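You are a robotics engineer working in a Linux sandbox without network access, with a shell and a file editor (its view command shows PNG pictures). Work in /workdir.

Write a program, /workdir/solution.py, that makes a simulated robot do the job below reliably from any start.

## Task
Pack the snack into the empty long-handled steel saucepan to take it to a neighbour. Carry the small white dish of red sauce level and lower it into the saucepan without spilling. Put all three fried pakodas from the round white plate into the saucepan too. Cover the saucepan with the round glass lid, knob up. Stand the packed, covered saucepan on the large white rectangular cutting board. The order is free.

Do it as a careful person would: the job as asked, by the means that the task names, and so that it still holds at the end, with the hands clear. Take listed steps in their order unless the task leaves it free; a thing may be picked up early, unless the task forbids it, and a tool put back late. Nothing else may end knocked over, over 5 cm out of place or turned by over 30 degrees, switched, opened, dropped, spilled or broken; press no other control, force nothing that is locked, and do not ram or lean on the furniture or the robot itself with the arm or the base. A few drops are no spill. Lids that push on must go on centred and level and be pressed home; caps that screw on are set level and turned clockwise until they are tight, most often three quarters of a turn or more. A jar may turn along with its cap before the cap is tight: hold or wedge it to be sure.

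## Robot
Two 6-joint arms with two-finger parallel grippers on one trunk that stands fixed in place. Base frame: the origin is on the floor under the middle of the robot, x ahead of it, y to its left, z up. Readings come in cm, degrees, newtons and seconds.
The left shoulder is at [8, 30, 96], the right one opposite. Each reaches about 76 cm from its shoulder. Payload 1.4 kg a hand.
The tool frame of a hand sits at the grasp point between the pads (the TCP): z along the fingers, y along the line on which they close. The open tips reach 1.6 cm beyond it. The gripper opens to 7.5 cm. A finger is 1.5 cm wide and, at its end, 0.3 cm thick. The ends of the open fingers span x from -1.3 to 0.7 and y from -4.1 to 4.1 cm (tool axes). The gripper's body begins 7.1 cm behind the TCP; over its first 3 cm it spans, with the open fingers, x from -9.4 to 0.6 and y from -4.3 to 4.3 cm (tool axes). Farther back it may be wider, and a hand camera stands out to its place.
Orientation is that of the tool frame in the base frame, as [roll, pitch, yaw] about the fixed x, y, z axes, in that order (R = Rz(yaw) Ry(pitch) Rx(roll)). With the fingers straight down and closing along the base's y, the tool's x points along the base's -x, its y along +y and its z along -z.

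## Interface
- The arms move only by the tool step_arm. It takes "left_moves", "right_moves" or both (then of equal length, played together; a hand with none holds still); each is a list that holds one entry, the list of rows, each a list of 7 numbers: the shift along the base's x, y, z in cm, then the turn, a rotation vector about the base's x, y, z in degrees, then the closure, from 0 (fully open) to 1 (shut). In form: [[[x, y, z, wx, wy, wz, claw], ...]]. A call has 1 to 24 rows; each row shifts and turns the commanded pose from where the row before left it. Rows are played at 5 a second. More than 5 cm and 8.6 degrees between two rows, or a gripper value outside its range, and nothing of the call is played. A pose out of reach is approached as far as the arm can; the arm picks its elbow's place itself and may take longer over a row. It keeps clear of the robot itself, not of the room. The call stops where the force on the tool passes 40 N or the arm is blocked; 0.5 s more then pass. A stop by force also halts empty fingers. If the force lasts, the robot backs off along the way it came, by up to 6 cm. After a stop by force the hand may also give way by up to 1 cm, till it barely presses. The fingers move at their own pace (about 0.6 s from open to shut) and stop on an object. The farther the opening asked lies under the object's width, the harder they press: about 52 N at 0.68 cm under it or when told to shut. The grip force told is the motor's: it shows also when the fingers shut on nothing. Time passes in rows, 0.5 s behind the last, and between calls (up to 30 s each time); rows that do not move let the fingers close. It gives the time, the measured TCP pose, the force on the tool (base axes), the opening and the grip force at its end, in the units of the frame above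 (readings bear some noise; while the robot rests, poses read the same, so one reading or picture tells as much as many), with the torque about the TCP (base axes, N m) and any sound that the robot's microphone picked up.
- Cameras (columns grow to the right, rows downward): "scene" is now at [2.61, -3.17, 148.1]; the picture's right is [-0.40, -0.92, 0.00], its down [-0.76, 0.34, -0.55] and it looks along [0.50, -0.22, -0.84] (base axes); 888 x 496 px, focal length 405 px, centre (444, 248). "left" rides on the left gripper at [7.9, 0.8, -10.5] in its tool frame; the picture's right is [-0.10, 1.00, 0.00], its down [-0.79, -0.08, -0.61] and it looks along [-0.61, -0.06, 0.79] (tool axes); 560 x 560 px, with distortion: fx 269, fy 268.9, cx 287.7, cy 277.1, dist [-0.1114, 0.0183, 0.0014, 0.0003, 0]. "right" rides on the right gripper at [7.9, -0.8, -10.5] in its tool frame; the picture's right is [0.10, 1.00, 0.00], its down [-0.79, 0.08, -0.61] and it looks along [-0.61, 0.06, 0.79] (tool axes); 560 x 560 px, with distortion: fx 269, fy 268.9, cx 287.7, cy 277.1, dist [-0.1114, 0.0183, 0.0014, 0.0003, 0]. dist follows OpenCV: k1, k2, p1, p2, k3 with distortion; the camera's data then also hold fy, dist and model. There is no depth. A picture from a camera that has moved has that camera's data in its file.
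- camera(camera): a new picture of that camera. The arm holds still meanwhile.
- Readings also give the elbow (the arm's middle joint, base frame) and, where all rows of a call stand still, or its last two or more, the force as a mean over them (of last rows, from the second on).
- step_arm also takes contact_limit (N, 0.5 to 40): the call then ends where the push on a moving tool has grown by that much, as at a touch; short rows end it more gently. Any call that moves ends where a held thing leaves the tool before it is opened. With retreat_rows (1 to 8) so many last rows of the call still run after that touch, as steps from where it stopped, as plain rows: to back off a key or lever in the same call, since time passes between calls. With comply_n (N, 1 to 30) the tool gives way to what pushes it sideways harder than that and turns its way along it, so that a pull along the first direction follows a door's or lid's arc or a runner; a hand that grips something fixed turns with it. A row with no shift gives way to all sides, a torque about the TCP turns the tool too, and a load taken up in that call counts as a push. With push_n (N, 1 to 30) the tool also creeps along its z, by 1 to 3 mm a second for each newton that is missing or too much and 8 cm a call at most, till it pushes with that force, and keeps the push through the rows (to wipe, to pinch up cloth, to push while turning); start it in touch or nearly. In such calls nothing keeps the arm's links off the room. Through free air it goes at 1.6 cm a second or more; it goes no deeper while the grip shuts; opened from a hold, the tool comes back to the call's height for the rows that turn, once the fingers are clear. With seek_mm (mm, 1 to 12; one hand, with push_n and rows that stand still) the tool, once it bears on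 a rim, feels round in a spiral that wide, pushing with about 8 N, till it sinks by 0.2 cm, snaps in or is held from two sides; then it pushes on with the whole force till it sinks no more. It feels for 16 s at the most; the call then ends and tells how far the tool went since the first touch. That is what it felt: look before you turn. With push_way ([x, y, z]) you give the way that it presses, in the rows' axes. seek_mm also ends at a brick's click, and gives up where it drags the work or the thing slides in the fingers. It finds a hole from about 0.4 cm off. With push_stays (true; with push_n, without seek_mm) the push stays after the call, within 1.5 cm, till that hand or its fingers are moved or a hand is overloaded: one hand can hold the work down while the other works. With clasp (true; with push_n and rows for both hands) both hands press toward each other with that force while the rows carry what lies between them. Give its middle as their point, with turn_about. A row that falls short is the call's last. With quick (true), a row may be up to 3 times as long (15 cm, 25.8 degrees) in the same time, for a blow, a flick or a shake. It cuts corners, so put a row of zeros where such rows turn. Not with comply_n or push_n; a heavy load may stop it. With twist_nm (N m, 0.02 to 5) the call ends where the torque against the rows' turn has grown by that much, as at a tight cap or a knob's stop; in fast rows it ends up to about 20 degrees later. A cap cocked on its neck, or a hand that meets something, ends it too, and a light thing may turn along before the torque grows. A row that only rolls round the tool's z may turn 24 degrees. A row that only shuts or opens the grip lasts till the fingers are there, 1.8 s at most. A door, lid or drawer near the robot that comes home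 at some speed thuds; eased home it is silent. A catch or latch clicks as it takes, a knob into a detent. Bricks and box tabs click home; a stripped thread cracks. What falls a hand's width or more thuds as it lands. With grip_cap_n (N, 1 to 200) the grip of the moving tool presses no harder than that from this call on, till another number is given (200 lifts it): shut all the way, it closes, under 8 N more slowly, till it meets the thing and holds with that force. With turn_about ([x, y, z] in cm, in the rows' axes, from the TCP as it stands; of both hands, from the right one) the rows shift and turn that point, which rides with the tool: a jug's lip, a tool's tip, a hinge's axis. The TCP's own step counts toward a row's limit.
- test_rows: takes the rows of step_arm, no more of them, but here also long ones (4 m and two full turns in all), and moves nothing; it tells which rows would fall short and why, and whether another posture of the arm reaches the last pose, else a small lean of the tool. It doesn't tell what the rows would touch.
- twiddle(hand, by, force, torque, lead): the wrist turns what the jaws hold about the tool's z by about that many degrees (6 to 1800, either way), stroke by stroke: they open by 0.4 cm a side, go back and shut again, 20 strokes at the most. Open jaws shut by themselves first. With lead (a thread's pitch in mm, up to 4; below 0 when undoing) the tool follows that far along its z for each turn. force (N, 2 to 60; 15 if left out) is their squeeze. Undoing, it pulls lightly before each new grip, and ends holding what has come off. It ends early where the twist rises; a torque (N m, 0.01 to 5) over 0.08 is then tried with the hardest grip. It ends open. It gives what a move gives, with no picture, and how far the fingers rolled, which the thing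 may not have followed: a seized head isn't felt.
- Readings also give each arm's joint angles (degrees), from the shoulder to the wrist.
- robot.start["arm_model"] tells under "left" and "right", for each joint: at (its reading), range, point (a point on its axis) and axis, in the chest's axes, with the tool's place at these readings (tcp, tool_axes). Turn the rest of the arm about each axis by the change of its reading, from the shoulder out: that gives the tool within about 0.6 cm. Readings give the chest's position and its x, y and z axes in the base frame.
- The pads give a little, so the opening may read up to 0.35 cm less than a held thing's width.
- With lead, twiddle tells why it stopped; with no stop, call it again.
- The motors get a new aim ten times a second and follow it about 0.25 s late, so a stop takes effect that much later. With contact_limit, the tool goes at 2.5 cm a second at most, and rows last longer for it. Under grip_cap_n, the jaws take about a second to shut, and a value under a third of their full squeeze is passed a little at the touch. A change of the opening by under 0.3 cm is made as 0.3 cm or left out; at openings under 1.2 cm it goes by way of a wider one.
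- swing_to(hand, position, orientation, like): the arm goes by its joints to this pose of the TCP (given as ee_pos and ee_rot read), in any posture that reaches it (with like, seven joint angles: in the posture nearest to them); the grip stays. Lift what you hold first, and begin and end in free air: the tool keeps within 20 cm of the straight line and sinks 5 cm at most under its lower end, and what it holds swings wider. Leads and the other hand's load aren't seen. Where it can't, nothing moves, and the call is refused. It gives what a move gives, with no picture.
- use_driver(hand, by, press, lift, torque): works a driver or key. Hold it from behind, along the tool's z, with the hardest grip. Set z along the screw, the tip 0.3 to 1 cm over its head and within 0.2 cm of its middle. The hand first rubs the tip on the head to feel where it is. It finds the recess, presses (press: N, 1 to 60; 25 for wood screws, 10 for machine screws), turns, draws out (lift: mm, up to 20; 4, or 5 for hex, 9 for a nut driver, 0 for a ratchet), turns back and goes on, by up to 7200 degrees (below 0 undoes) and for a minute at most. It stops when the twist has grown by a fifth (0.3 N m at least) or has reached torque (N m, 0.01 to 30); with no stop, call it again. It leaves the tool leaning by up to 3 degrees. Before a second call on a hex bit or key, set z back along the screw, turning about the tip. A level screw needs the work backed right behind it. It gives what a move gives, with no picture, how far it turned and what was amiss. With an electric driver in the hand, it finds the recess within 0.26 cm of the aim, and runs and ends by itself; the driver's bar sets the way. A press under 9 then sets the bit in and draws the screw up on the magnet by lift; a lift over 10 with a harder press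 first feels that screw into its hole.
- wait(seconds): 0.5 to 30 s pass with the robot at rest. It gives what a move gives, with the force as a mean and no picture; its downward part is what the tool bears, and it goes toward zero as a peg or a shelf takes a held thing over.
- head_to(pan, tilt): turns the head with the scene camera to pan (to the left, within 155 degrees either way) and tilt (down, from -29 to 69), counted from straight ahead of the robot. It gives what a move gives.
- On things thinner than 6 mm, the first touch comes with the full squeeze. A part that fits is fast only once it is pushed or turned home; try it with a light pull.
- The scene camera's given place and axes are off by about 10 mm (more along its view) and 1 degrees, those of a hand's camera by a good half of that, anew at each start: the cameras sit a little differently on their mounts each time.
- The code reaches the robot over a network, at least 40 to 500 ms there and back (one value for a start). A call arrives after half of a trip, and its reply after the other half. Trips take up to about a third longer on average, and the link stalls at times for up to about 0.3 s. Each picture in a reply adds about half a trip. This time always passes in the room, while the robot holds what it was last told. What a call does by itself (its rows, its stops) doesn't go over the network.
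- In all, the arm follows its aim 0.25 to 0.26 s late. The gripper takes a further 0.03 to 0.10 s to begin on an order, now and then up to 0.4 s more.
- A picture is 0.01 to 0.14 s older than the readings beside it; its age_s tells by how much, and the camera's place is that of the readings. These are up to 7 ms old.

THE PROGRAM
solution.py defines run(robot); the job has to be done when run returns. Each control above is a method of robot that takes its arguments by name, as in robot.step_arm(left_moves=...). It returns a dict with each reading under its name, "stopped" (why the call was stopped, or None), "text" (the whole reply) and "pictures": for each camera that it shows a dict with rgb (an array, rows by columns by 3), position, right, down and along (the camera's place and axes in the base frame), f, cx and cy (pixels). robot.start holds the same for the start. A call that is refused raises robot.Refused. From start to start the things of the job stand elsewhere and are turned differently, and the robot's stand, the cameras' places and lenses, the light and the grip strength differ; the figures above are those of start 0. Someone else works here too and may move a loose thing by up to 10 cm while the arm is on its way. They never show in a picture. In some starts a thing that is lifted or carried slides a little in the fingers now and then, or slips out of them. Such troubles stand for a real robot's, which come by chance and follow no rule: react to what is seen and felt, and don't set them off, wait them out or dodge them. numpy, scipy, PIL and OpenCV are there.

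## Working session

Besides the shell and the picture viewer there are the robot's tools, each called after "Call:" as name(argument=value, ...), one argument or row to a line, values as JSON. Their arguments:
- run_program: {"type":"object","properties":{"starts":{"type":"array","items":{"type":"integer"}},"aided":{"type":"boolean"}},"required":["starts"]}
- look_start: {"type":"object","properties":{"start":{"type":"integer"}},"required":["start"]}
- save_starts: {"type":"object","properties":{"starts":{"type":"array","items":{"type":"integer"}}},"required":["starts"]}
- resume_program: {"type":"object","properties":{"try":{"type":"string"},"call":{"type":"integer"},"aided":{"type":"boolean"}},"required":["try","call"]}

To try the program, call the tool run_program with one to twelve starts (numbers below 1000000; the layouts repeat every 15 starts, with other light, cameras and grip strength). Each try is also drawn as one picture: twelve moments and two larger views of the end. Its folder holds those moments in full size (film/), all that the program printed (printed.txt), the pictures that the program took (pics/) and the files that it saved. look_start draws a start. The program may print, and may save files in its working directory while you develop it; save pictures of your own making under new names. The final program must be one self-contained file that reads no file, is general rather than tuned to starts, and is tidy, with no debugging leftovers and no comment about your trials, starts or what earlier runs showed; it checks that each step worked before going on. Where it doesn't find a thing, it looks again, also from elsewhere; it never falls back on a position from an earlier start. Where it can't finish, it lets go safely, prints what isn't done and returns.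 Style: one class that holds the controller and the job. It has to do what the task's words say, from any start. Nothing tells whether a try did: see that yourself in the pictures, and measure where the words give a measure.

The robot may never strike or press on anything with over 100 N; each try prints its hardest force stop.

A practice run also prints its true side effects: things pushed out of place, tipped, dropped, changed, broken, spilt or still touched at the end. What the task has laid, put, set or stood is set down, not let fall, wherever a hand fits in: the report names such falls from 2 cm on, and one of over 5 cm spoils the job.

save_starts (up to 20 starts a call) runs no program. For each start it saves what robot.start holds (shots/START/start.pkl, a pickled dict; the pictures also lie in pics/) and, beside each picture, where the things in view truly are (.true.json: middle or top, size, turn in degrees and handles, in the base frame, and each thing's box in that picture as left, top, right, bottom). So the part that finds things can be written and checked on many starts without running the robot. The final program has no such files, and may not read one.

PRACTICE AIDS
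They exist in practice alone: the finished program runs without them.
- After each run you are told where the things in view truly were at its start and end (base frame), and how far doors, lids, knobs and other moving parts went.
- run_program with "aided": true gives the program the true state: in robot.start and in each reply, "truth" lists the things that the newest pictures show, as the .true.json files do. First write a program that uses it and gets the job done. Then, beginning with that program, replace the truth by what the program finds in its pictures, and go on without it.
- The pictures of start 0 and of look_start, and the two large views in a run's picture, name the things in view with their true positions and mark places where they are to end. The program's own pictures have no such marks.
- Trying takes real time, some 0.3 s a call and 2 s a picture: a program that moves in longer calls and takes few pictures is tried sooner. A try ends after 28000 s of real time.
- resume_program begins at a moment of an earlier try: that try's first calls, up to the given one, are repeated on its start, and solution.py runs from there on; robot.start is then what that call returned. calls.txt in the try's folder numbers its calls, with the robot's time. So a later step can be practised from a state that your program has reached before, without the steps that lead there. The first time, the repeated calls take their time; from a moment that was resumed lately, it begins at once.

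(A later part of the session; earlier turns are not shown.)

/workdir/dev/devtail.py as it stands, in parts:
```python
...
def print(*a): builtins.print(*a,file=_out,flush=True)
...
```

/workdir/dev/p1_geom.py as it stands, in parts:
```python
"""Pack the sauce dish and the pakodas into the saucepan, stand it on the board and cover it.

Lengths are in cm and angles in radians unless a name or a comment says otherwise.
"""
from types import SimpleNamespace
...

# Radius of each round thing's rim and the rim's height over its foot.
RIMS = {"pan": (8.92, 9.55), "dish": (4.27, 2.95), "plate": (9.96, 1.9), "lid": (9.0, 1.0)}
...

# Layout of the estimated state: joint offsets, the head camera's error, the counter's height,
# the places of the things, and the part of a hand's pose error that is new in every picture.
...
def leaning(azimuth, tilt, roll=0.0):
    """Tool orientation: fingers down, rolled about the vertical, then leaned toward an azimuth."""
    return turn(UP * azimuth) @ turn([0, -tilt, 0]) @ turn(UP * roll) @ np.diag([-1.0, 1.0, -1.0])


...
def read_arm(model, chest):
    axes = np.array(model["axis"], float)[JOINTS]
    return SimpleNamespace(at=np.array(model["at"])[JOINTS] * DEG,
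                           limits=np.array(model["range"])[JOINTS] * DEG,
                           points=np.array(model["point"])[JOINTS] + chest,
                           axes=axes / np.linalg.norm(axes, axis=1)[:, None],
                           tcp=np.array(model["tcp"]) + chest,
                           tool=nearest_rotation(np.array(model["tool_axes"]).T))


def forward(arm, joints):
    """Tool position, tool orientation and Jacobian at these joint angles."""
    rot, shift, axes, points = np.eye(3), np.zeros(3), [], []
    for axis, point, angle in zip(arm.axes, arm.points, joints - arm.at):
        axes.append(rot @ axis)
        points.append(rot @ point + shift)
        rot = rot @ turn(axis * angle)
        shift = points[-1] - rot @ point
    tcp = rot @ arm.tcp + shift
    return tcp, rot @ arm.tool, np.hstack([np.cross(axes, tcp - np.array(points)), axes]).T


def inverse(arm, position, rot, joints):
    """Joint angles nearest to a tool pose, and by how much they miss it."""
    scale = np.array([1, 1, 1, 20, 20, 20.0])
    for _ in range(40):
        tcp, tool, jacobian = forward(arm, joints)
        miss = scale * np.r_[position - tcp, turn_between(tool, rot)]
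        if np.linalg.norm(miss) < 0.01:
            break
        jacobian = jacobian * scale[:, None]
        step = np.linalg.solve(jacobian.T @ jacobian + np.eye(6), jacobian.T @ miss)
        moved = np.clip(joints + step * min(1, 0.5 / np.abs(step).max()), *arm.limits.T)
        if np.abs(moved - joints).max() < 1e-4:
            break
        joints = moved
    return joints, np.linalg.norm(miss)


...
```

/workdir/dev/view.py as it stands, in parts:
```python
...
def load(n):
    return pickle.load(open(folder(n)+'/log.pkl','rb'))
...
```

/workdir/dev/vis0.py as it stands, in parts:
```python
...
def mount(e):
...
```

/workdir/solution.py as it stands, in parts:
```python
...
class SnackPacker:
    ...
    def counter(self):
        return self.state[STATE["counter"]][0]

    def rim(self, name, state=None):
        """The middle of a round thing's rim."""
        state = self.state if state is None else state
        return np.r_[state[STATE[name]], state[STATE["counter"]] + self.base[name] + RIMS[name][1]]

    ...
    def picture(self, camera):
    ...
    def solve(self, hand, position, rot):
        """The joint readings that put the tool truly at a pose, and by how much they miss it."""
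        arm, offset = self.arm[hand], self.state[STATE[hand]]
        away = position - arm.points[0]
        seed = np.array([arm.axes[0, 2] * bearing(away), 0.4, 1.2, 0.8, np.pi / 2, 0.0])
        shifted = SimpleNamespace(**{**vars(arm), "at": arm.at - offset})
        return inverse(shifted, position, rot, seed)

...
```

Call:
run_program(
  starts=[0],
  aided=true,
)

```text
start 0: the program ran to its end; ended at 230 s after 130 calls; force stops 0; side effects: none; picture: runs/010_start0/film.png
truly, at the start (base frame, cm): dip dish middle [62.0, 4.0, 88.5], turned -90.0 degrees; saucepan middle [37.2, -6.0, 91.9], turned 172.0 degrees; pakoda middle [49.0, 25.3, 88.9], turned -90.0 degrees; pakoda middle [49.0, 17.3, 88.8], turned -90.0 degrees; pakoda middle [55.5, 21.3, 88.9], turned -90.0 degrees; saucepan lid middle [45.6, -46.4, 89.9], turned -20.0 degrees; board top [72.0, -25.1, 88.1], turned -90.0 degrees; side plate middle [51.5, 21.3, 88.0], turned -90.0 degrees; top drawer middle [60.2, -17.0, 75.2], slid to 0.0 (shut 0.0, open 47.5); plastic board middle [72.0, -25.1, 87.5], turned -90.0 degrees; second drawer middle [60.2, -17.0, 61.4], slid to 0.0 (shut 0.0, open 47.5)
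truly, at the end (base frame, cm): dip dish middle [62.0, 4.0, 88.5], turned -90.0 degrees; saucepan middle [37.8, -5.8, 91.9], turned 172.0 degrees; pakoda middle [49.0, 25.3, 88.9], turned -90.0 degrees; pakoda middle [49.0, 17.3, 88.8], turned -90.0 degrees; pakoda middle [55.5, 21.3, 88.9], turned -90.0 degrees; saucepan lid middle [46.1, -7.0, 98.5], turned 31.0 degrees; side plate middle [51.5, 21.3, 88.0], turned -90.0 degrees; top drawer middle [60.2, -17.0, 75.2], slid to 0.0 (shut 0.0, open 47.5)
truly, parts that move: top drawer slides from 0 (shut) to 475 (open) mm: 0 at the start, 0 to 0 on the way, 0 at the end; second drawer slides from 0 (shut) to 475 (open) mm: 0 at the start, 0 to 0 on the way, 0 at the end; kitchen scale tare button slides from 0 (shut) to 2 (open) mm: -0 at the start, -0 to -0 on the way, -0 at the end
```

```bash
cd /workdir/dev; cat ../runs/010*/out.txt; python3 view.py 10
```

```text
plate [51.08 20.1  88.63]
lid [ 45.09 -47.45  87.75]
pan [44.78 -8.16 96.29]
dish [61.56  2.81 89.68]
[45.14 -6.94 96.44]
      truth saucepan [45.42 -7.16 91.9 ] yaw 172.0 tilt 0 [87.0, 96.7] 
--- 50 10 3 seen [45.22 -7.25 96.34]
      truth saucepan [45.42 -7.16 91.9 ] yaw 172.0 tilt 0 [87.0, 96.7] 
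[23 37.2s] at right [ 47.45 -15.39  95.01] gap 4.44 grip 0.0 F [0.0, 0.3, 2.2] M [-0.06, 0.06, -0.03]
[25 40.1s] shut right [ 47.4  -15.29  95.01] gap 0.72 grip 51.8 F [-0.33, 0.4, 1.92] M [-0.39, 0.08, -0.06]
      truth saucepan [44.69 -7.53 92.  ] yaw 177.0 tilt 1 [87.0, 97.1] 
[30 50.3s] up right [ 47.57 -15.21  98.01] gap 0.72 grip 52.1 F [0.3, 0.9, -6.5] M [-0.58, -0.31, -0.05]
      truth saucepan [44.88 -7.68 94.7 ] yaw 176.0 tilt 1 [89.7, 99.8] 
rot err [ 0.31  0.02 -0.16]
[32 55.8s] down right [ 47.23 -15.28  95.28] gap 0.72 grip 51.9 F [-0.3, 0.2, -3.5] M [-0.47, -0.32, -0.04]
--- 60 5 2.5 seen [45.04 -7.37 96.41]
      truth saucepan [44.59 -7.63 91.9 ] yaw 177.0 tilt 0 [87.0, 96.7] 
[40 69.3s] at right [ 46.86 -15.42  95.43] gap 4.54 grip 0.0 F [0.7, 0.0, 1.6] M [-0.02, 0.07, 0.07]
[42 72.2s] shut right [ 46.94 -15.36  95.49] gap 0.79 grip 52.1 F [-0.34, -0.77, 1.72] M [0.31, 0.15, 0.12]
      truth saucepan [44.4  -7.64 91.9 ] yaw 179.0 tilt 0 [87.0, 96.8] 
[47 81.9s] up right [ 46.82 -15.74  97.8 ] gap 0.72 grip 52.2 F [0.1, 0.4, -8.3] M [-0.37, -0.42, 0.06]
      truth saucepan [44.3 -8.4 92.6] yaw 180.0 tilt 7 [86.0, 99.2] 
rot err [-1.94  0.85 -0.3 ]
[51 91.5s] down right [ 47.42 -15.18  96.54] gap 0.72 grip 52.1 F [-1.6, -2.8, 3.5] M [0.16, 0.41, 0.23]
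--- 25 10 3.5 seen None
      truth saucepan [45.6  -7.84 91.9 ] yaw 179.0 tilt 0 [87.0, 96.7] 
[60 107.5s] at right [ 47.88 -15.2   94.52] gap 4.54 grip 0.1 F [6.2, 2.6, -0.1] M [-0.05, 0.05, -0.07]
[62 110.5s] shut right [ 48.4  -15.66  94.57] gap 0.72 grip 51.7 F [3.83, 1.25, 0.15] M [-0.34, -0.17, -0.03]
      truth saucepan [46.45 -7.67 92.5 ] yaw 174.0 tilt 3 [86.8, 98.2] 
[66 116.5s] up right [ 48.6  -15.7   97.45] gap 0.72 grip 51.8 F [2.9, 1.0, -4.8] M [-0.56, -0.34, -0.02]
      truth saucepan [46.55 -7.67 95.7 ] yaw 174.0 tilt 5 [89.4, 102.0] 
rot err [-0.09 -0.05 -0.27]
[67 119.5s] down right [ 48.48 -15.66  94.64] gap 0.72 grip 51.7 F [6.0, 1.1, -2.9] M [-0.62, -0.27, -0.03]
      truth saucepan [46.22 -7.56 91.9 ] yaw 172.0 tilt 0 [87.0, 96.7] 
[ 44.91 -46.78  87.99]
      truth saucepan lid [ 45.6 -46.4  89.9] yaw -20.0 tilt 0 [87.0, 92.8] 
None
[79 139.1s] lid right [ 44.99 -46.91  92.07] gap 3.94 grip 52.4 F [-2.19, 0.88, 0.62] M [-0.09, -0.15, -0.03]
      truth saucepan lid [ 45.5 -46.7  89.9] yaw -20.0 tilt 0 [87.0, 92.9] 
[82 144.1s] lid up right [ 44.98 -46.78 104.71] gap 3.94 grip 52.2 F [0.0, 0.4, -5.6] M [0.03, 0.02, 0.02]
      truth saucepan lid [ 45.4 -46.7 102.4] yaw -20.0 tilt 2 [99.2, 105.6] 
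      truth saucepan lid [ 46.8  -7.6 102. ] yaw 32.0 tilt 1 [99.0, 105.1] 
      truth saucepan [46.22 -7.56 91.9 ] yaw 172.0 tilt 0 [87.0, 96.7] 
[88 154.4s] lid 10.5 right [ 46.13  -7.52 102.87] gap 3.94 grip 52.1 F [0.1, 0.5, -0.7] M [-0.05, 0.01, 0.0]
      truth saucepan lid [ 46.6  -7.6 100.6] yaw 32.0 tilt 1 [97.5, 103.7] 
[89 156.7s] lid 9.5 right [ 46.14  -7.55 101.56] gap 3.94 grip 52.5 F [-0.2, 0.5, -1.0] M [-0.04, 0.02, 0.04]
      truth saucepan lid [46.6 -7.7 99.3] yaw 32.0 tilt 1 [96.2, 102.5] 
[90 158.8s] lid 8.8 right [ 46.4   -7.43 101.28] gap 3.94 grip 51.6 F [0.6, 0.0, 1.7] M [-0.02, 0.03, 0.03]
      truth saucepan lid [46.9 -7.4 99. ] yaw 32.0 tilt 0 [96.0, 102.1] 
[91 161.1s] lid 8.2 right [ 46.5   -7.33 101.12] gap 3.94 grip 51.8 F [-0.9, -0.2, 1.0] M [0.08, -0.11, 0.03]
      truth saucepan lid [47.  -7.4 98.9] yaw 32.0 tilt 2 [95.7, 102.1] 
      truth saucepan lid [46.6 -7.5 98.5] yaw 32.0 tilt 0 [95.6, 101.5] 
      truth saucepan [46.62 -7.46 91.9 ] yaw 172.0 tilt 0 [87.0, 96.7] 
[105 179.3s] handle right [32.47 -5.55 93.18] gap 1.75 grip 52.3 F [1.23, 1.68, -0.38] M [-0.05, -0.12, -0.11]
      truth saucepan [46.62 -7.36 91.9 ] yaw 172.0 tilt 0 [87.0, 96.7] 
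[110 185.2s] up right [32.53 -5.57 96.12] gap 1.75 grip 51.9 F [-0.9, -3.7, -7.4] M [0.1, 0.22, -0.02]
      truth saucepan [46.32 -7.36 94.3 ] yaw 172.0 tilt 9 [86.7, 101.9] 
      truth saucepan lid [47.2 -7.5 99.6] yaw 32.0 tilt 9 [94.8, 104.4] 
rot err [-0.4   0.33 -0.15]
      truth saucepan [46.32 -7.36 94.3 ] yaw 172.0 tilt 9 [86.7, 101.9] 
[119 206.0s] handle right [32.9  -5.34 94.24] gap 1.9 grip 52.0 F [1.76, 2.54, 0.88] M [-0.18, -0.02, -0.08]
      truth saucepan [46.4 -7.2 91.9] yaw 171.0 tilt 0 [87.0, 96.7] 
[124 213.2s] up right [32.85 -5.47 97.51] gap 1.87 grip 51.6 F [2.2, 1.7, -6.6] M [0.05, 0.19, -0.01]
      truth saucepan [45.9 -7.3 94.6] yaw 171.0 tilt 10 [86.8, 102.4] 
      truth saucepan lid [46.9 -7.5 99.7] yaw 31.0 tilt 10 [94.6, 104.8] 
rot err [-0.43  0.14 -0.15]
      truth saucepan [45.9 -7.3 94.6] yaw 171.0 tilt 10 [86.8, 102.4] 
[(0, 'l', 'wall'), (1, 'r', 'wall'), (2, 'l', 'wall'), (3, 'r', 'wall'), (4, 'l', 'wall'), (5, 'r', 'wall'), (6, 'l', 'wall'), (7, 'r', 'wall'), (8, 's', 'survey'), (9, 'r', 'pan far'), (10, 'r', 'pan near'), (11, 'r', 'up 50 10 3'), (12, 'r', 'pan near'), (13, 'r', 'up 60 5 2.5'), (14, 'r', 'pan near'), (15, 'r', 'up 25 10 3.5'), (16, 's', ''), (17, 'r', 'lid far'), (18, 'r', 'lid near'), (19, 'r', 'lid at'), (20, 'r', 'lid up'), (21, 'r', 'lid over'), (22, 's', 'lid over'), (23, 'r', 'lid on'), (24, 's', 'lid on'), (25, 'r', 'lid on'), (26, 'r', 'handle'), (27, 'r', 'handle up'), (28, 's', 'up'), (29, 'r', 'handle'), (30, 'r', 'handle up'), (31, 's', 'up')]
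```

```bash
cd /workdir/dev; python3 view.py 10 "[9,10,11,13,14,17,18,19,20,21,23,25]" 4 .8
```

```text
(no output)
```

View /workdir/pics/v.png

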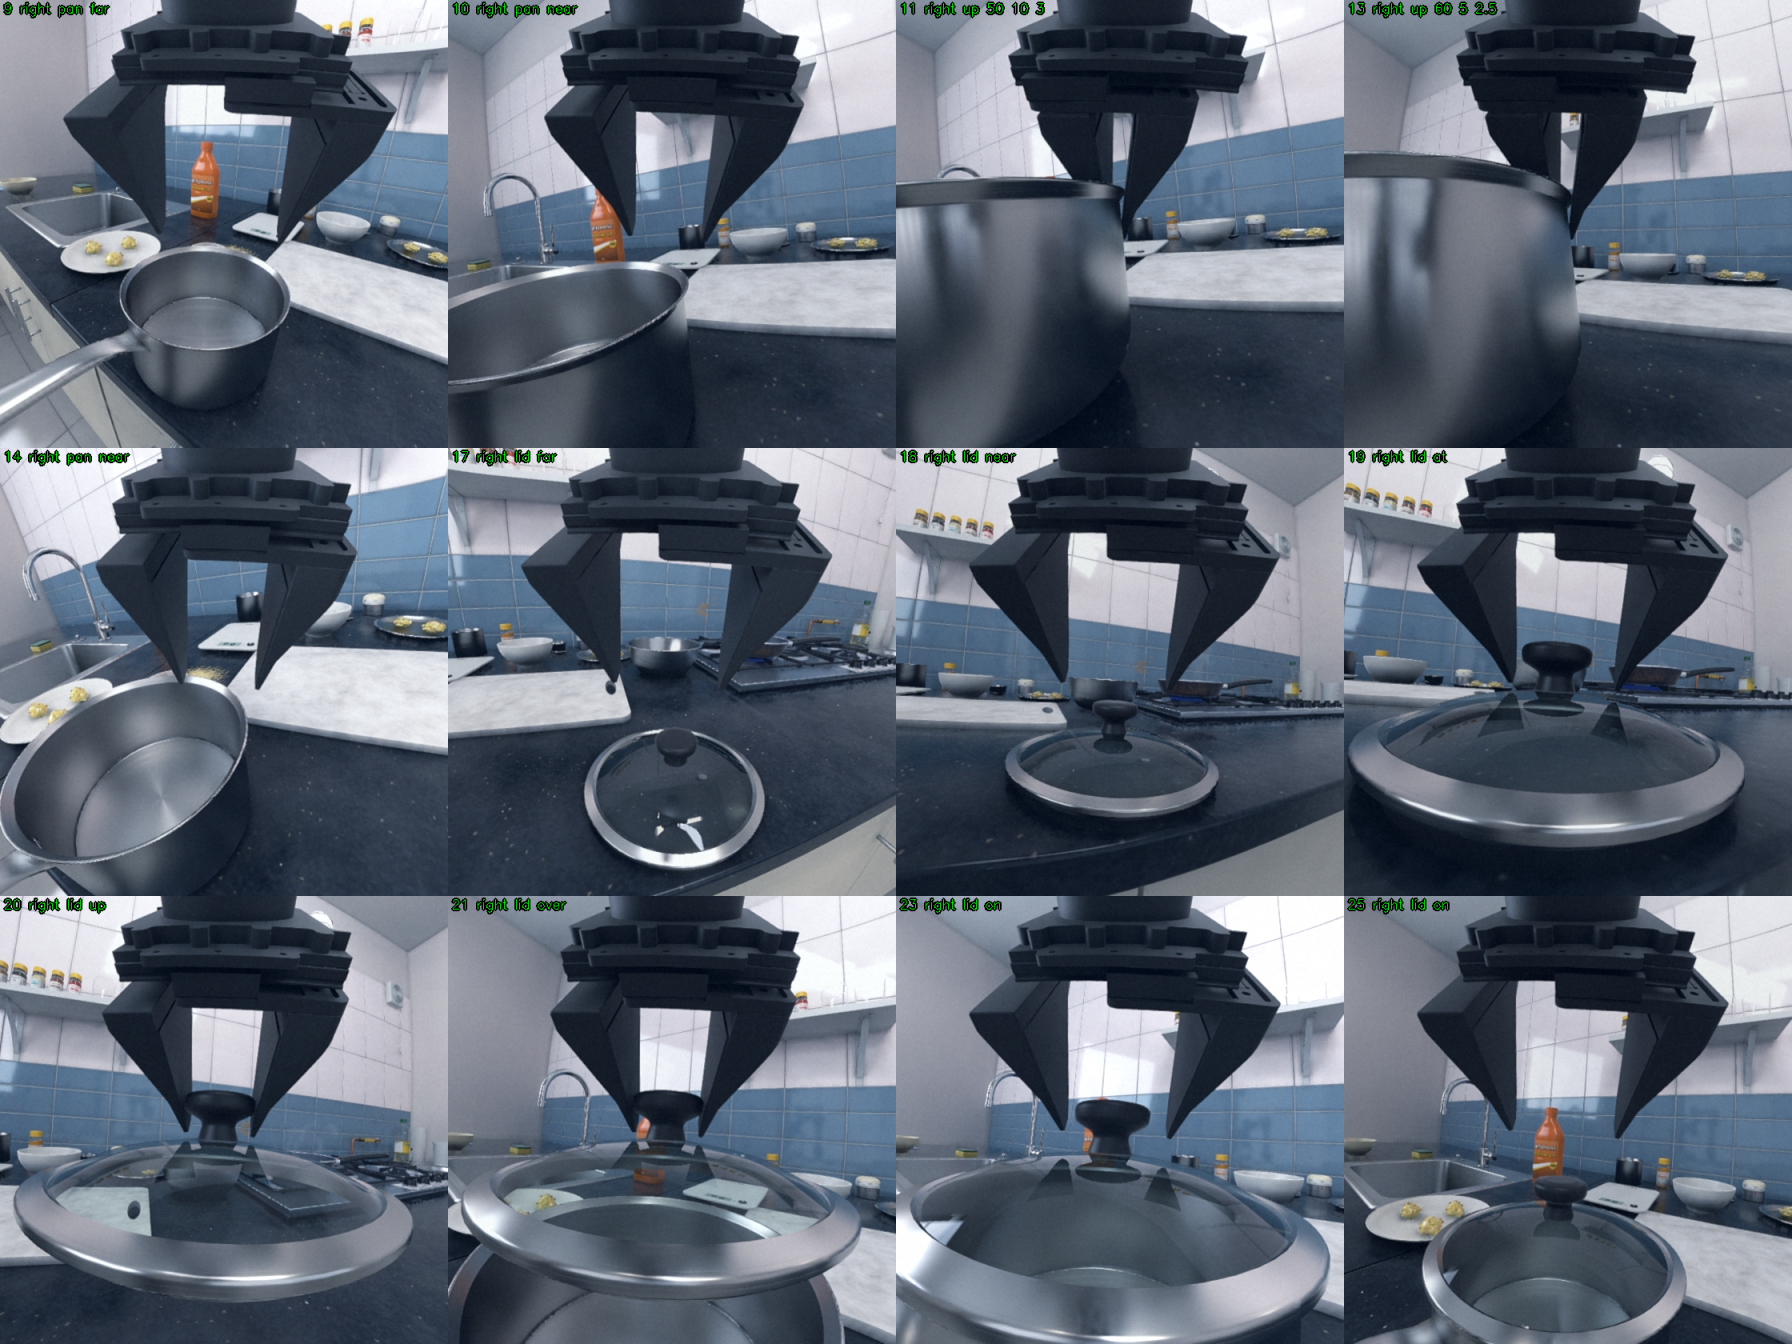

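```bash
cd /workdir/dev
python3 - <<'EOF'
import re
s=open('p1_geom.py').read()
head,rest=s.split('# ---------------------------------------------------------------------------- geometry')
geom,pics=rest.split('# ---------------------------------------------------------------------------- pictures')
open('old_p1.txt','w').write(s)
open('p1c_pics.py','w').write('# ---------------------------------------------------------------------------- pictures'+pics)
EOF
mv p1_geom.py old_p1_geom.txt
cat > p1a_geom.py <<'EOF'
"""Pack the sauce dish and the pakodas into the saucepan, stand it on the board and cover it.

Lengths are in cm and angles in radians unless a name or a comment says otherwise.
"""
from itertools import combinations
from types import SimpleNamespace

import cv2
import numpy as np
from scipy.ndimage import map_coordinates, maximum_filter
from scipy.optimize import least_squares
from scipy.spatial.transform import Rotation

HANDS = ("left", "right")
SIDE = {"left": 1, "right": -1}
JOINTS = [0, 1, 3, 4, 5, 6]
UP = np.array([0.0, 0.0, 1.0])
DOWNWARD = np.diag([-1.0, 1.0, -1.0])
DEG = np.pi / 180

# Radius of each round thing's rim and the rim's height over its foot.
RIMS = {"pan": (8.92, 9.55), "dish": (4.27, 2.95), "plate": (9.96, 1.9), "lid": (9.0, 1.0), "board": (23.0, 1.1)}
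# The dish's outer wall: radius, and height from the rim.
DISH_WALL = np.array([[4.27, 0], [4.22, -0.35], [4.14, -0.7], [4.04, -1.0], [3.93, -1.25], [3.8, -1.5],
                      [3.5, -1.9], [3.15, -2.25], [2.8, -2.55], [2.2, -2.95]])
COUNTER_HEIGHT = 87.0
BOARD_SIZE = np.array([26.0, 38.0])
PAN_INSIDE, PAN_FLOOR, HANDLE_END = 8.0, 0.35, 25.5
PLATE_FLOOR = 0.6
PAKODA_RADIUS, PAKODA_MIDDLE = 1.7, 1.25
PAKODA_IN_HAND = np.array([0.0, 0.0, 1.0])
KNOB_OVER_RIM, LID_ON_PAN = 4.1, 8.6

# How a wall is pinched: its radius at the fingertips, their depth under the rim, the depth at
# which the inner finger bears, the wall's outward lean, and the opening for the approach.
PINCHES = {"dish": SimpleNamespace(radius=3.9, depth=1.0, bearing=0.1, flare=10 * DEG, gap=2.2),
           "pan": SimpleNamespace(radius=8.1, depth=3.0, bearing=0.8, flare=11 * DEG, gap=4.0)}

# Sections through a finger: tool z, tool x of its slanted edge, and its thickness.
FINGER = np.array([[1.6, -0.9, 0.3], [0, -2.4, 0.65], [-1.8, -4.1, 1.3], [-2.8, -5.3, 1.7],
                   [-3.6, -6.6, 2.05], [-4.6, -9.4, 2.45], [-6.4, -9.4, 2.7]])
FINGERTIP = np.array([0.7, 0.0, 1.6])
# Corners of the left hand's fingers in the tool frame with the jaws shut, and the way each
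# moves as they open: the two tips, the two outer heels and the end of the rack.
FINGER_CORNERS = np.array([[0.65, 0.17, 1.6], [0.65, -0.17, 1.6], [0.41, 2.53, -6.6],
                           [0.73, -2.39, -6.08], [0.64, -3.39, -6.36]])
FINGER_SIDES = np.array([1, -1, 1, -1, 1])

# Layout of the estimated state: joint offsets, the head camera's error, the counter's height,
# the places of the things, and the part of a hand's pose error that is new in every picture.
STATE = {"left": np.arange(0, 6), "right": np.arange(6, 12), "scene": np.arange(12, 18),
         "counter": np.arange(18, 19), "pan": np.arange(19, 21), "dish": np.arange(21, 23),
         "plate": np.arange(23, 25), "lid": np.arange(25, 27), "play": np.arange(27, 33),
         "board": np.arange(33, 36)}
STATE_SIZE = 36
PLAY = np.array([0.15, 0.15, 0.2, 0.5 * DEG, 0.5 * DEG, 0.3 * DEG])


class Setback(Exception):
    """A step went wrong in a way that may be put right by looking again and repeating it."""


# ---------------------------------------------------------------------------- geometry

def grid(*ranges):
    return [part.ravel() for part in np.meshgrid(*ranges, indexing="ij")]


def degrees(first, last, step):
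    return np.arange(first, last + step / 2, step) * DEG


def turn(vectors):
    """Rotation matrices of rotation vectors."""
    vectors = np.asarray(vectors, float)
    if vectors.ndim == 1:
        return cv2.Rodrigues(vectors)[0]
    return Rotation.from_rotvec(vectors.reshape(-1, 3)).as_matrix().reshape(vectors.shape + (3,))


def turns(axes, *angles):
    """Rotation matrices of turns about these axes, each carried along by the turns before it."""
    angles = np.stack(np.broadcast_arrays(*angles), -1)
    return Rotation.from_euler(axes, angles.reshape(-1, 3)).as_matrix().reshape(angles.shape + (3,))


def turn_between(start, end):
    """Rotation vectors, in base axes, that take orientations to others."""
    change = end @ np.swapaxes(start, -1, -2)
    return Rotation.from_matrix(change.reshape(-1, 3, 3)).as_rotvec().reshape(change.shape[:-1])


def nearest_rotation(matrix):
    u, _, vt = np.linalg.svd(np.asarray(matrix, float))
    return u @ vt


def heading(angle):
    return np.stack([np.cos(angle), np.sin(angle), np.zeros(np.shape(angle))], -1)


def bearing(vector):
    return np.arctan2(vector[..., 1], vector[..., 0])


def wrap(angle):
    return (angle + np.pi) % (2 * np.pi) - np.pi


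def flat(vector):
    return np.hypot(vector[..., 0], vector[..., 1])


def length(vector):
    return np.linalg.norm(vector, axis=-1)


def at_height(point, z):
    return np.array([point[0], point[1], z])


def placed(points, position, rot):
    """Points of a body at one pose or at many."""
    return position[..., None, :] + points @ np.swapaxes(rot, -1, -2)


def leaning(azimuth, tilt, roll=0.0):
    """Tool orientation: fingers down, rolled about the vertical, then leaned toward an azimuth."""
    return turns("ZYZ", azimuth, -tilt, roll) @ DOWNWARD


def circle(radius, count=72):
    return radius * heading(np.linspace(0, 2 * np.pi, count, endpoint=False))


def pinch_pose(name, rim, azimuth, side, tilt):
    """The tool pose that pinches the left (side 1) or right (-1) wall of a vessel, with the
    fingers flat on the wall and leaning toward an azimuth."""
    pinch = PINCHES[name]
    rise, width = pinch.depth - pinch.bearing, FINGERTIP[0] - FINGER[0, 1]
    front = np.minimum(rise / np.tan(tilt),
                       width * np.cos(tilt) + (rise - width * np.sin(tilt)) * np.tan(43 * DEG - tilt))
    ahead = np.asarray((rise * np.tan(tilt) - front) / 2)[..., None] * heading(azimuth)
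    rot = turns("ZXY", azimuth, -side * pinch.flare, -tilt) @ DOWNWARD
    return rim + pinch.radius * heading(azimuth + side * np.pi / 2) + ahead - pinch.depth * UP - rot @ FINGERTIP, rot


# ---------------------------------------------------------------------------- arms

def read_arm(model, chest):
    axes = np.array(model["axis"], float)[JOINTS]
    axes /= length(axes)[:, None]
    points = np.array(model["point"])[JOINTS] + chest
    tcp, tool = np.array(model["tcp"]) + chest, nearest_rotation(np.array(model["tool_axes"]).T)
    wrist = points[5] + axes[5] * ((points[4] - points[5]) @ axes[5])
    return SimpleNamespace(at=np.array(model["at"])[JOINTS] * DEG, limits=np.array(model["range"])[JOINTS] * DEG,
                           points=points, axes=axes, tcp=tcp, tool=tool, wrist=(tcp - wrist) @ tool,
                           links=length(np.diff([*points[1:4], wrist], axis=0)))


def forward(arm, joints):
    """Tool position, tool orientation and Jacobian at these joint angles."""
    rot, shift, axes, points = np.eye(3), np.zeros(3), [], []
    for axis, point, angle in zip(arm.axes, arm.points, joints - arm.at):
        axes.append(rot @ axis)
        points.append(rot @ point + shift)
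        rot = rot @ turn(axis * angle)
        shift = points[-1] - rot @ point
    tcp = rot @ arm.tcp + shift
    return tcp, rot @ arm.tool, np.hstack([np.cross(axes, tcp - np.array(points)), axes]).T


def inverse(arm, position, rot, joints):
    """Joint angles nearest to a tool pose, and by how much they miss it."""
    scale = np.array([1, 1, 1, 20, 20, 20.0])
    for _ in range(40):
        tcp, tool, jacobian = forward(arm, joints)
        miss = scale * np.r_[position - tcp, turn_between(tool, rot)]
        if length(miss) < 0.01:
            break
        jacobian = jacobian * scale[:, None]
        step = np.linalg.solve(jacobian.T @ jacobian + np.eye(6), jacobian.T @ miss)
        moved = np.clip(joints + step * min(1, 0.5 / np.abs(step).max()), *arm.limits.T)
        if np.abs(moved - joints).max() < 1e-4:
            break
        joints = moved
    return joints, length(miss)


def posture(arm, position, rot):
    """For tool poses: the distance from shoulder to wrist, and the wrist's pitch, yaw and roll."""
    upper, fore, short = arm.links
    wrist = position - rot @ arm.wrist - arm.points[0]
    out = heading(bearing(wrist))
    along = rot[..., 2]
    lean = np.arctan2((along * out).sum(-1), -along[..., 2])
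    shoulder = arm.points[1] - arm.points[0]
    ahead = flat(wrist) - flat(shoulder) - short * np.sin(lean)
    above = wrist[..., 2] - shoulder[2] + short * np.cos(lean)
    span = np.hypot(ahead, above)
    slope = np.arctan2(above, ahead) - np.arccos(np.clip((fore ** 2 + span ** 2 - upper ** 2) / (2 * fore * span), -1, 1))
    across = out * np.cos(lean)[..., None] + UP * np.sin(lean)[..., None]
    return (span, slope - lean, np.arcsin(np.clip(np.cross(out, along)[..., 2], -1, 1)),
            np.arccos(np.clip(-(rot[..., 0] * across).sum(-1), -1, 1)))


def reach_to_spare(arm, offsets, position, rot):
    """How far tool poses lie inside the range in which the arm moves steadily, with the elbow
    well bent and the wrist off its stops; 5 degrees at the wrist count as a centimetre."""
    upper, fore, _ = arm.links
    span, pitch, yaw, roll = posture(arm, position, rot)
    known_span, known_pitch = posture(arm, arm.tcp, arm.tool)[:2]
    known_bend = np.arccos((known_span ** 2 - upper ** 2 - fore ** 2) / (2 * upper * fore))
    least_bend = max(known_bend - arm.at[2] + offsets[2] + 37 * DEG, 16 * DEG)
    longest = np.sqrt(upper ** 2 + fore ** 2 + 2 * upper * fore * np.cos(least_bend))
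    pitch = pitch - known_pitch + arm.at[3] - offsets[3]
    wrist = np.min([arm.limits[3, 1] - np.abs(pitch), 75 * DEG - np.abs(yaw), arm.limits[5, 1] - 3 * DEG - roll], axis=0)
    return np.min([longest - span, span - 24, wrist / (5 * DEG) - 1], axis=0)


# ---------------------------------------------------------------------------- clearance

def spaced(first, last, spacing):
    return np.linspace(first, last, int(np.ceil(abs(last - first) / spacing)) + 1)


def hand_points(gap, mount, spacing):
    """Points on the outside of the fingers, the gripper's body and its camera, in the tool frame."""
    points = []
    for z in np.r_[spaced(1.6, -4.6, spacing), -6.4]:
        edge, thick = (np.interp(-z, -FINGER[:, 0], FINGER[:, k]) for k in (1, 2))
        for x in spaced(FINGERTIP[0], edge, spacing):
            y = gap / 2 + (thick if z < -4.5 else np.interp(x, [edge, edge / 2], [min(thick, 0.6), thick]))
            points += [[x, y, z], [x, -y, z]]
    points += [[x, y, -7.1] for x in spaced(-9.4, 0.6, spacing) for y in (-4.3, 4.3)]
    points += [[x, y, z] for x, z in ((-9.4, -6.4), (0.6, -7.1), (-1.3, -16)) for y in spaced(-4.3, 4.3, spacing)]
    points += [[x, 0, -11.5] for x in spaced(-1, 7, spacing)]
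    camera = np.stack(grid([-1.3, 0, 1.3], [-1.3, 1.3], [0, -1.3, -2.6]), 1) @ mount.axes + mount.position
    return np.vstack([points, camera])


def upright(middle, radius, top, hollow=-np.inf, end=None):
    """An obstacle that stands on the counter: a disc, a ring, or a bar from its middle to an end."""
    return SimpleNamespace(middle=middle[:2], radius=radius, top=top, hollow=hollow,
                           run=None if end is None else (end - middle)[:2])


def clearance(points, obstacles):
    """The least distance of a body's points from the obstacles; negative where they overlap."""
    least = np.full(points.shape[:-2], np.inf)
    for thing in obstacles:
        away = points[..., :2] - thing.middle
        if thing.run is not None:
            away = away - np.clip(away @ thing.run / (thing.run @ thing.run), 0, 1)[..., None] * thing.run
        radial = np.sqrt(away[..., 0] ** 2 + away[..., 1] ** 2)
        aside, over = np.maximum(thing.hollow - radial, radial - thing.radius), points[..., 2] - thing.top
        distance = np.where((aside > 0) & (over > 0), np.sqrt(aside ** 2 + over ** 2), np.maximum(aside, over))
        least = np.minimum(least, distance.min(axis=-1))
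    return least


EOF
cat > mk.sh <<'EOF'
#!/bin/bash
cd /workdir/dev; cat p[0-9]*.py devtail.py "$@" > ../solution.py
EOF
cat > t1.py <<'EOF'
exec(open('p1a_geom.py').read())
import pickle
s=pickle.load(open('../shots/0/start.pkl','rb'));rng=np.random.default_rng(0)
np.set_printoptions(precision=2,suppress=True,linewidth=200)
for h in HANDS:
    a=read_arm(s['arm_model'][h],np.array(s['chest position']));print(a.links,a.wrist)
    for k in range(6):
        q=np.array([0,30,55,50,90,0])*DEG+rng.uniform(-1,1,6)*np.array([40,30,35,45,50,120])*DEG
        p,R,_=forward(a,q);print(q/DEG,np.array(posture(a,p,R))/[1,DEG,DEG,DEG],reach_to_spare(a,np.zeros(6),p,R))
EOF
python3 t1.py
```

```text
[26.4  25.22  7.4 ] [ 4.39 -0.   16.63]
[ 10.96  16.19  22.87   6.49 121.33  99.06] [ 51.46 -69.82  31.33  99.06] -0.8917910471703792
[   8.53   43.77   58.05   89.16  121.59 -119.34] [ 47.81  12.9   31.59 119.35] -1.8690423695194283
[ 28.59   2.02  71.08  20.81 126.32   9.95] [ 45.3  -55.45  36.32   9.95] 5.2676932876967015
[-16.02  25.36  21.98  16.19 107.06  35.33] [ 51.49 -60.13  17.06  35.33] -0.9220752539443282
[  9.23  23.02  89.8   93.28 108.55  36.11] [40.67 17.03 18.56 36.11] -2.0559666128409484
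[ 15.08  23.34  29.46  69.93  92.54 -45.54] [51.13 -6.36  2.54 45.54] -0.5698395822341382
[26.4  25.22  7.4 ] [ 4.4  -0.   16.63]
[ -1.13  53.37  85.38  37.2   97.15 -42.75] [ 41.87 -39.04  -7.15  42.75] 8.698478967871814
[ 7.54 20.27 47.41 85.12 62.72 29.56] [49.41  8.87 27.28 29.57] -0.4220638642910358
[ -33.28   49.96   75.1    26.54  127.65 -105.94] [ 44.41 -49.7  -37.65 105.94] 0.8116843073734674
[ -13.11    9.02   51.52   76.67   63.06 -107.51] [ 48.85   0.42  26.93 107.51] 0.4989500953435988
[-7.64 11.91 26.35 57.23 69.87 41.28] [ 51.31 -19.04  20.12  41.28] -0.7433687597233956
[-24.04  56.53  45.56  14.49 102.91 102.52] [ 49.65 -61.75 -12.92 102.52] 0.9175691452867767
```

```bash
cd /workdir; ls -la . dev runs; nproc; free -g
```

```text
.:
total 64
drwxr-xr-x  7 agent agent  4096 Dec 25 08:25 .
drwxr-xr-x 22 root  root   4096 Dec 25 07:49 ..
drwxr-xr-x  2 agent agent  4096 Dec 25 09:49 dev
drwxr-xr-x  2 agent agent  4096 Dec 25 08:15 pics
drwxr-xr-x 19 agent agent  4096 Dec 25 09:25 runs
drwxr-xr-x 17 agent agent  4096 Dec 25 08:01 shots
-rw-r--r--  1 agent agent 32564 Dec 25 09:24 solution.py
drwxr-xr-x  3 agent agent  4096 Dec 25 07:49 start0

dev:
total 44840
drwxr-xr-x 2 agent agent     4096 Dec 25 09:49 .
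drwxr-xr-x 7 agent agent     4096 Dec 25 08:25 ..
-rw-r--r-- 1 agent agent     3216 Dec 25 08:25 base.py
-rw-r--r-- 1 agent agent     2883 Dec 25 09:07 devtail.py
-rw-r--r-- 1 agent agent     1322 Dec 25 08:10 e1.py
-rw-r--r-- 1 agent agent     1789 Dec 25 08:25 e2.py
-rw-r--r-- 1 agent agent      395 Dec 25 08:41 e3.py
-rw-r--r-- 1 agent agent      994 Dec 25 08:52 e4.py
-rw-r--r-- 1 agent agent     2781 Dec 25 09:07 e5.py
-rw-r--r-- 1 agent agent      638 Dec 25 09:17 e6.py
-rw-r--r-- 1 agent agent     2945 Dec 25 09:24 e7.py
-rw-r--r-- 1 agent agent     1118 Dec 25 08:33 errfit.py
-rw-r--r-- 1 agent agent     3182 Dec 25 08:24 fing.py
-rw-r--r-- 1 agent agent     1753 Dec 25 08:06 kin.py
-rw-r--r-- 1 agent agent 45515531 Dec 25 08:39 known_views.pkl
-rwxr-xr-x 1 agent agent       77 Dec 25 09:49 mk.sh
-rw-r--r-- 1 agent agent     2109 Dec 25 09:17 off.py
-rw-r--r-- 1 agent agent    14148 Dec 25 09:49 old_p1.txt
-rw-r--r-- 1 agent agent    14148 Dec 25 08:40 old_p1_geom.txt
-rw-r--r-- 1 agent agent    11826 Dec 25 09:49 p1a_geom.py
-rw-r--r-- 1 agent agent     8826 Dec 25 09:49 p1c_pics.py
-rw-r--r-- 1 agent agent     7176 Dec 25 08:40 p2_core.py
-rw-r--r-- 1 agent agent     5412 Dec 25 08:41 p3_move.py
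-rw-r--r-- 1 agent agent      524 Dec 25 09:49 t1.py
-rw-r--r-- 1 agent agent     1127 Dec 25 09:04 t_arm.py
-rw-r--r-- 1 agent agent     1865 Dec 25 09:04 t_clear.py
-rw-r--r-- 1 agent agent     1418 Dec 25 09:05 t_clear2.py
-rw-r--r-- 1 agent agent      844 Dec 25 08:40 t_dbg.py
-rw-r--r-- 1 agent agent     1360 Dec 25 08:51 t_grip.py
-rw-r--r-- 1 agent agent      586 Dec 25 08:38 t_prof.py
-rw-r--r-- 1 agent agent     3494 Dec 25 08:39 t_prof2.py
-rw-r--r-- 1 agent agent     1726 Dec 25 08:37 t_vis.py
-rw-r--r-- 1 agent agent   207688 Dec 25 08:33 true_poses.pkl
-rw-r--r-- 1 agent agent     1326 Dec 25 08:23 view.py
-rw-r--r-- 1 agent agent     6968 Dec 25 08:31 vis0.py

runs:
total 76
drwxr-xr-x 19 agent agent 4096 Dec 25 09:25 .
drwxr-xr-x  7 agent agent 4096 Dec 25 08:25 ..
drwxr-xr-x  4 agent agent 4096 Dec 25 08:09 002_start0
drwxr-xr-x  4 agent agent 4096 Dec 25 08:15 003_start9
drwxr-xr-x  4 agent agent 4096 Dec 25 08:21 004_start0
drwxr-xr-x  4 agent agent 4096 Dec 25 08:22 004_start14
drwxr-xr-x  4 agent agent 4096 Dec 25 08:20 004_start2
drwxr-xr-x  4 agent agent 4096 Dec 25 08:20 004_start5
drwxr-xr-x  4 agent agent 4096 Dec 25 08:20 004_start7
drwxr-xr-x  4 agent agent 4096 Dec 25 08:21 004_start8
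drwxr-xr-x  4 agent agent 4096 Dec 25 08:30 005_start0
drwxr-xr-x  4 agent agent 4096 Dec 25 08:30 005_start2
drwxr-xr-x  4 agent agent 4096 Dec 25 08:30 005_start7
drwxr-xr-x  4 agent agent 4096 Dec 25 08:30 005_start8
drwxr-xr-x  4 agent agent 4096 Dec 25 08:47 006_start5
drwxr-xr-x  4 agent agent 4096 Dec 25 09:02 007_start0
drwxr-xr-x  4 agent agent 4096 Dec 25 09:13 008_start0
drwxr-xr-x  4 agent agent 4096 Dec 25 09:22 009_start0
drwxr-xr-x  4 agent agent 4096 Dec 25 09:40 010_start0
2
               total        used        free      shared  buff/cache   available
Mem:               3           0           3           0           0           3
Swap:              0           0           0
```

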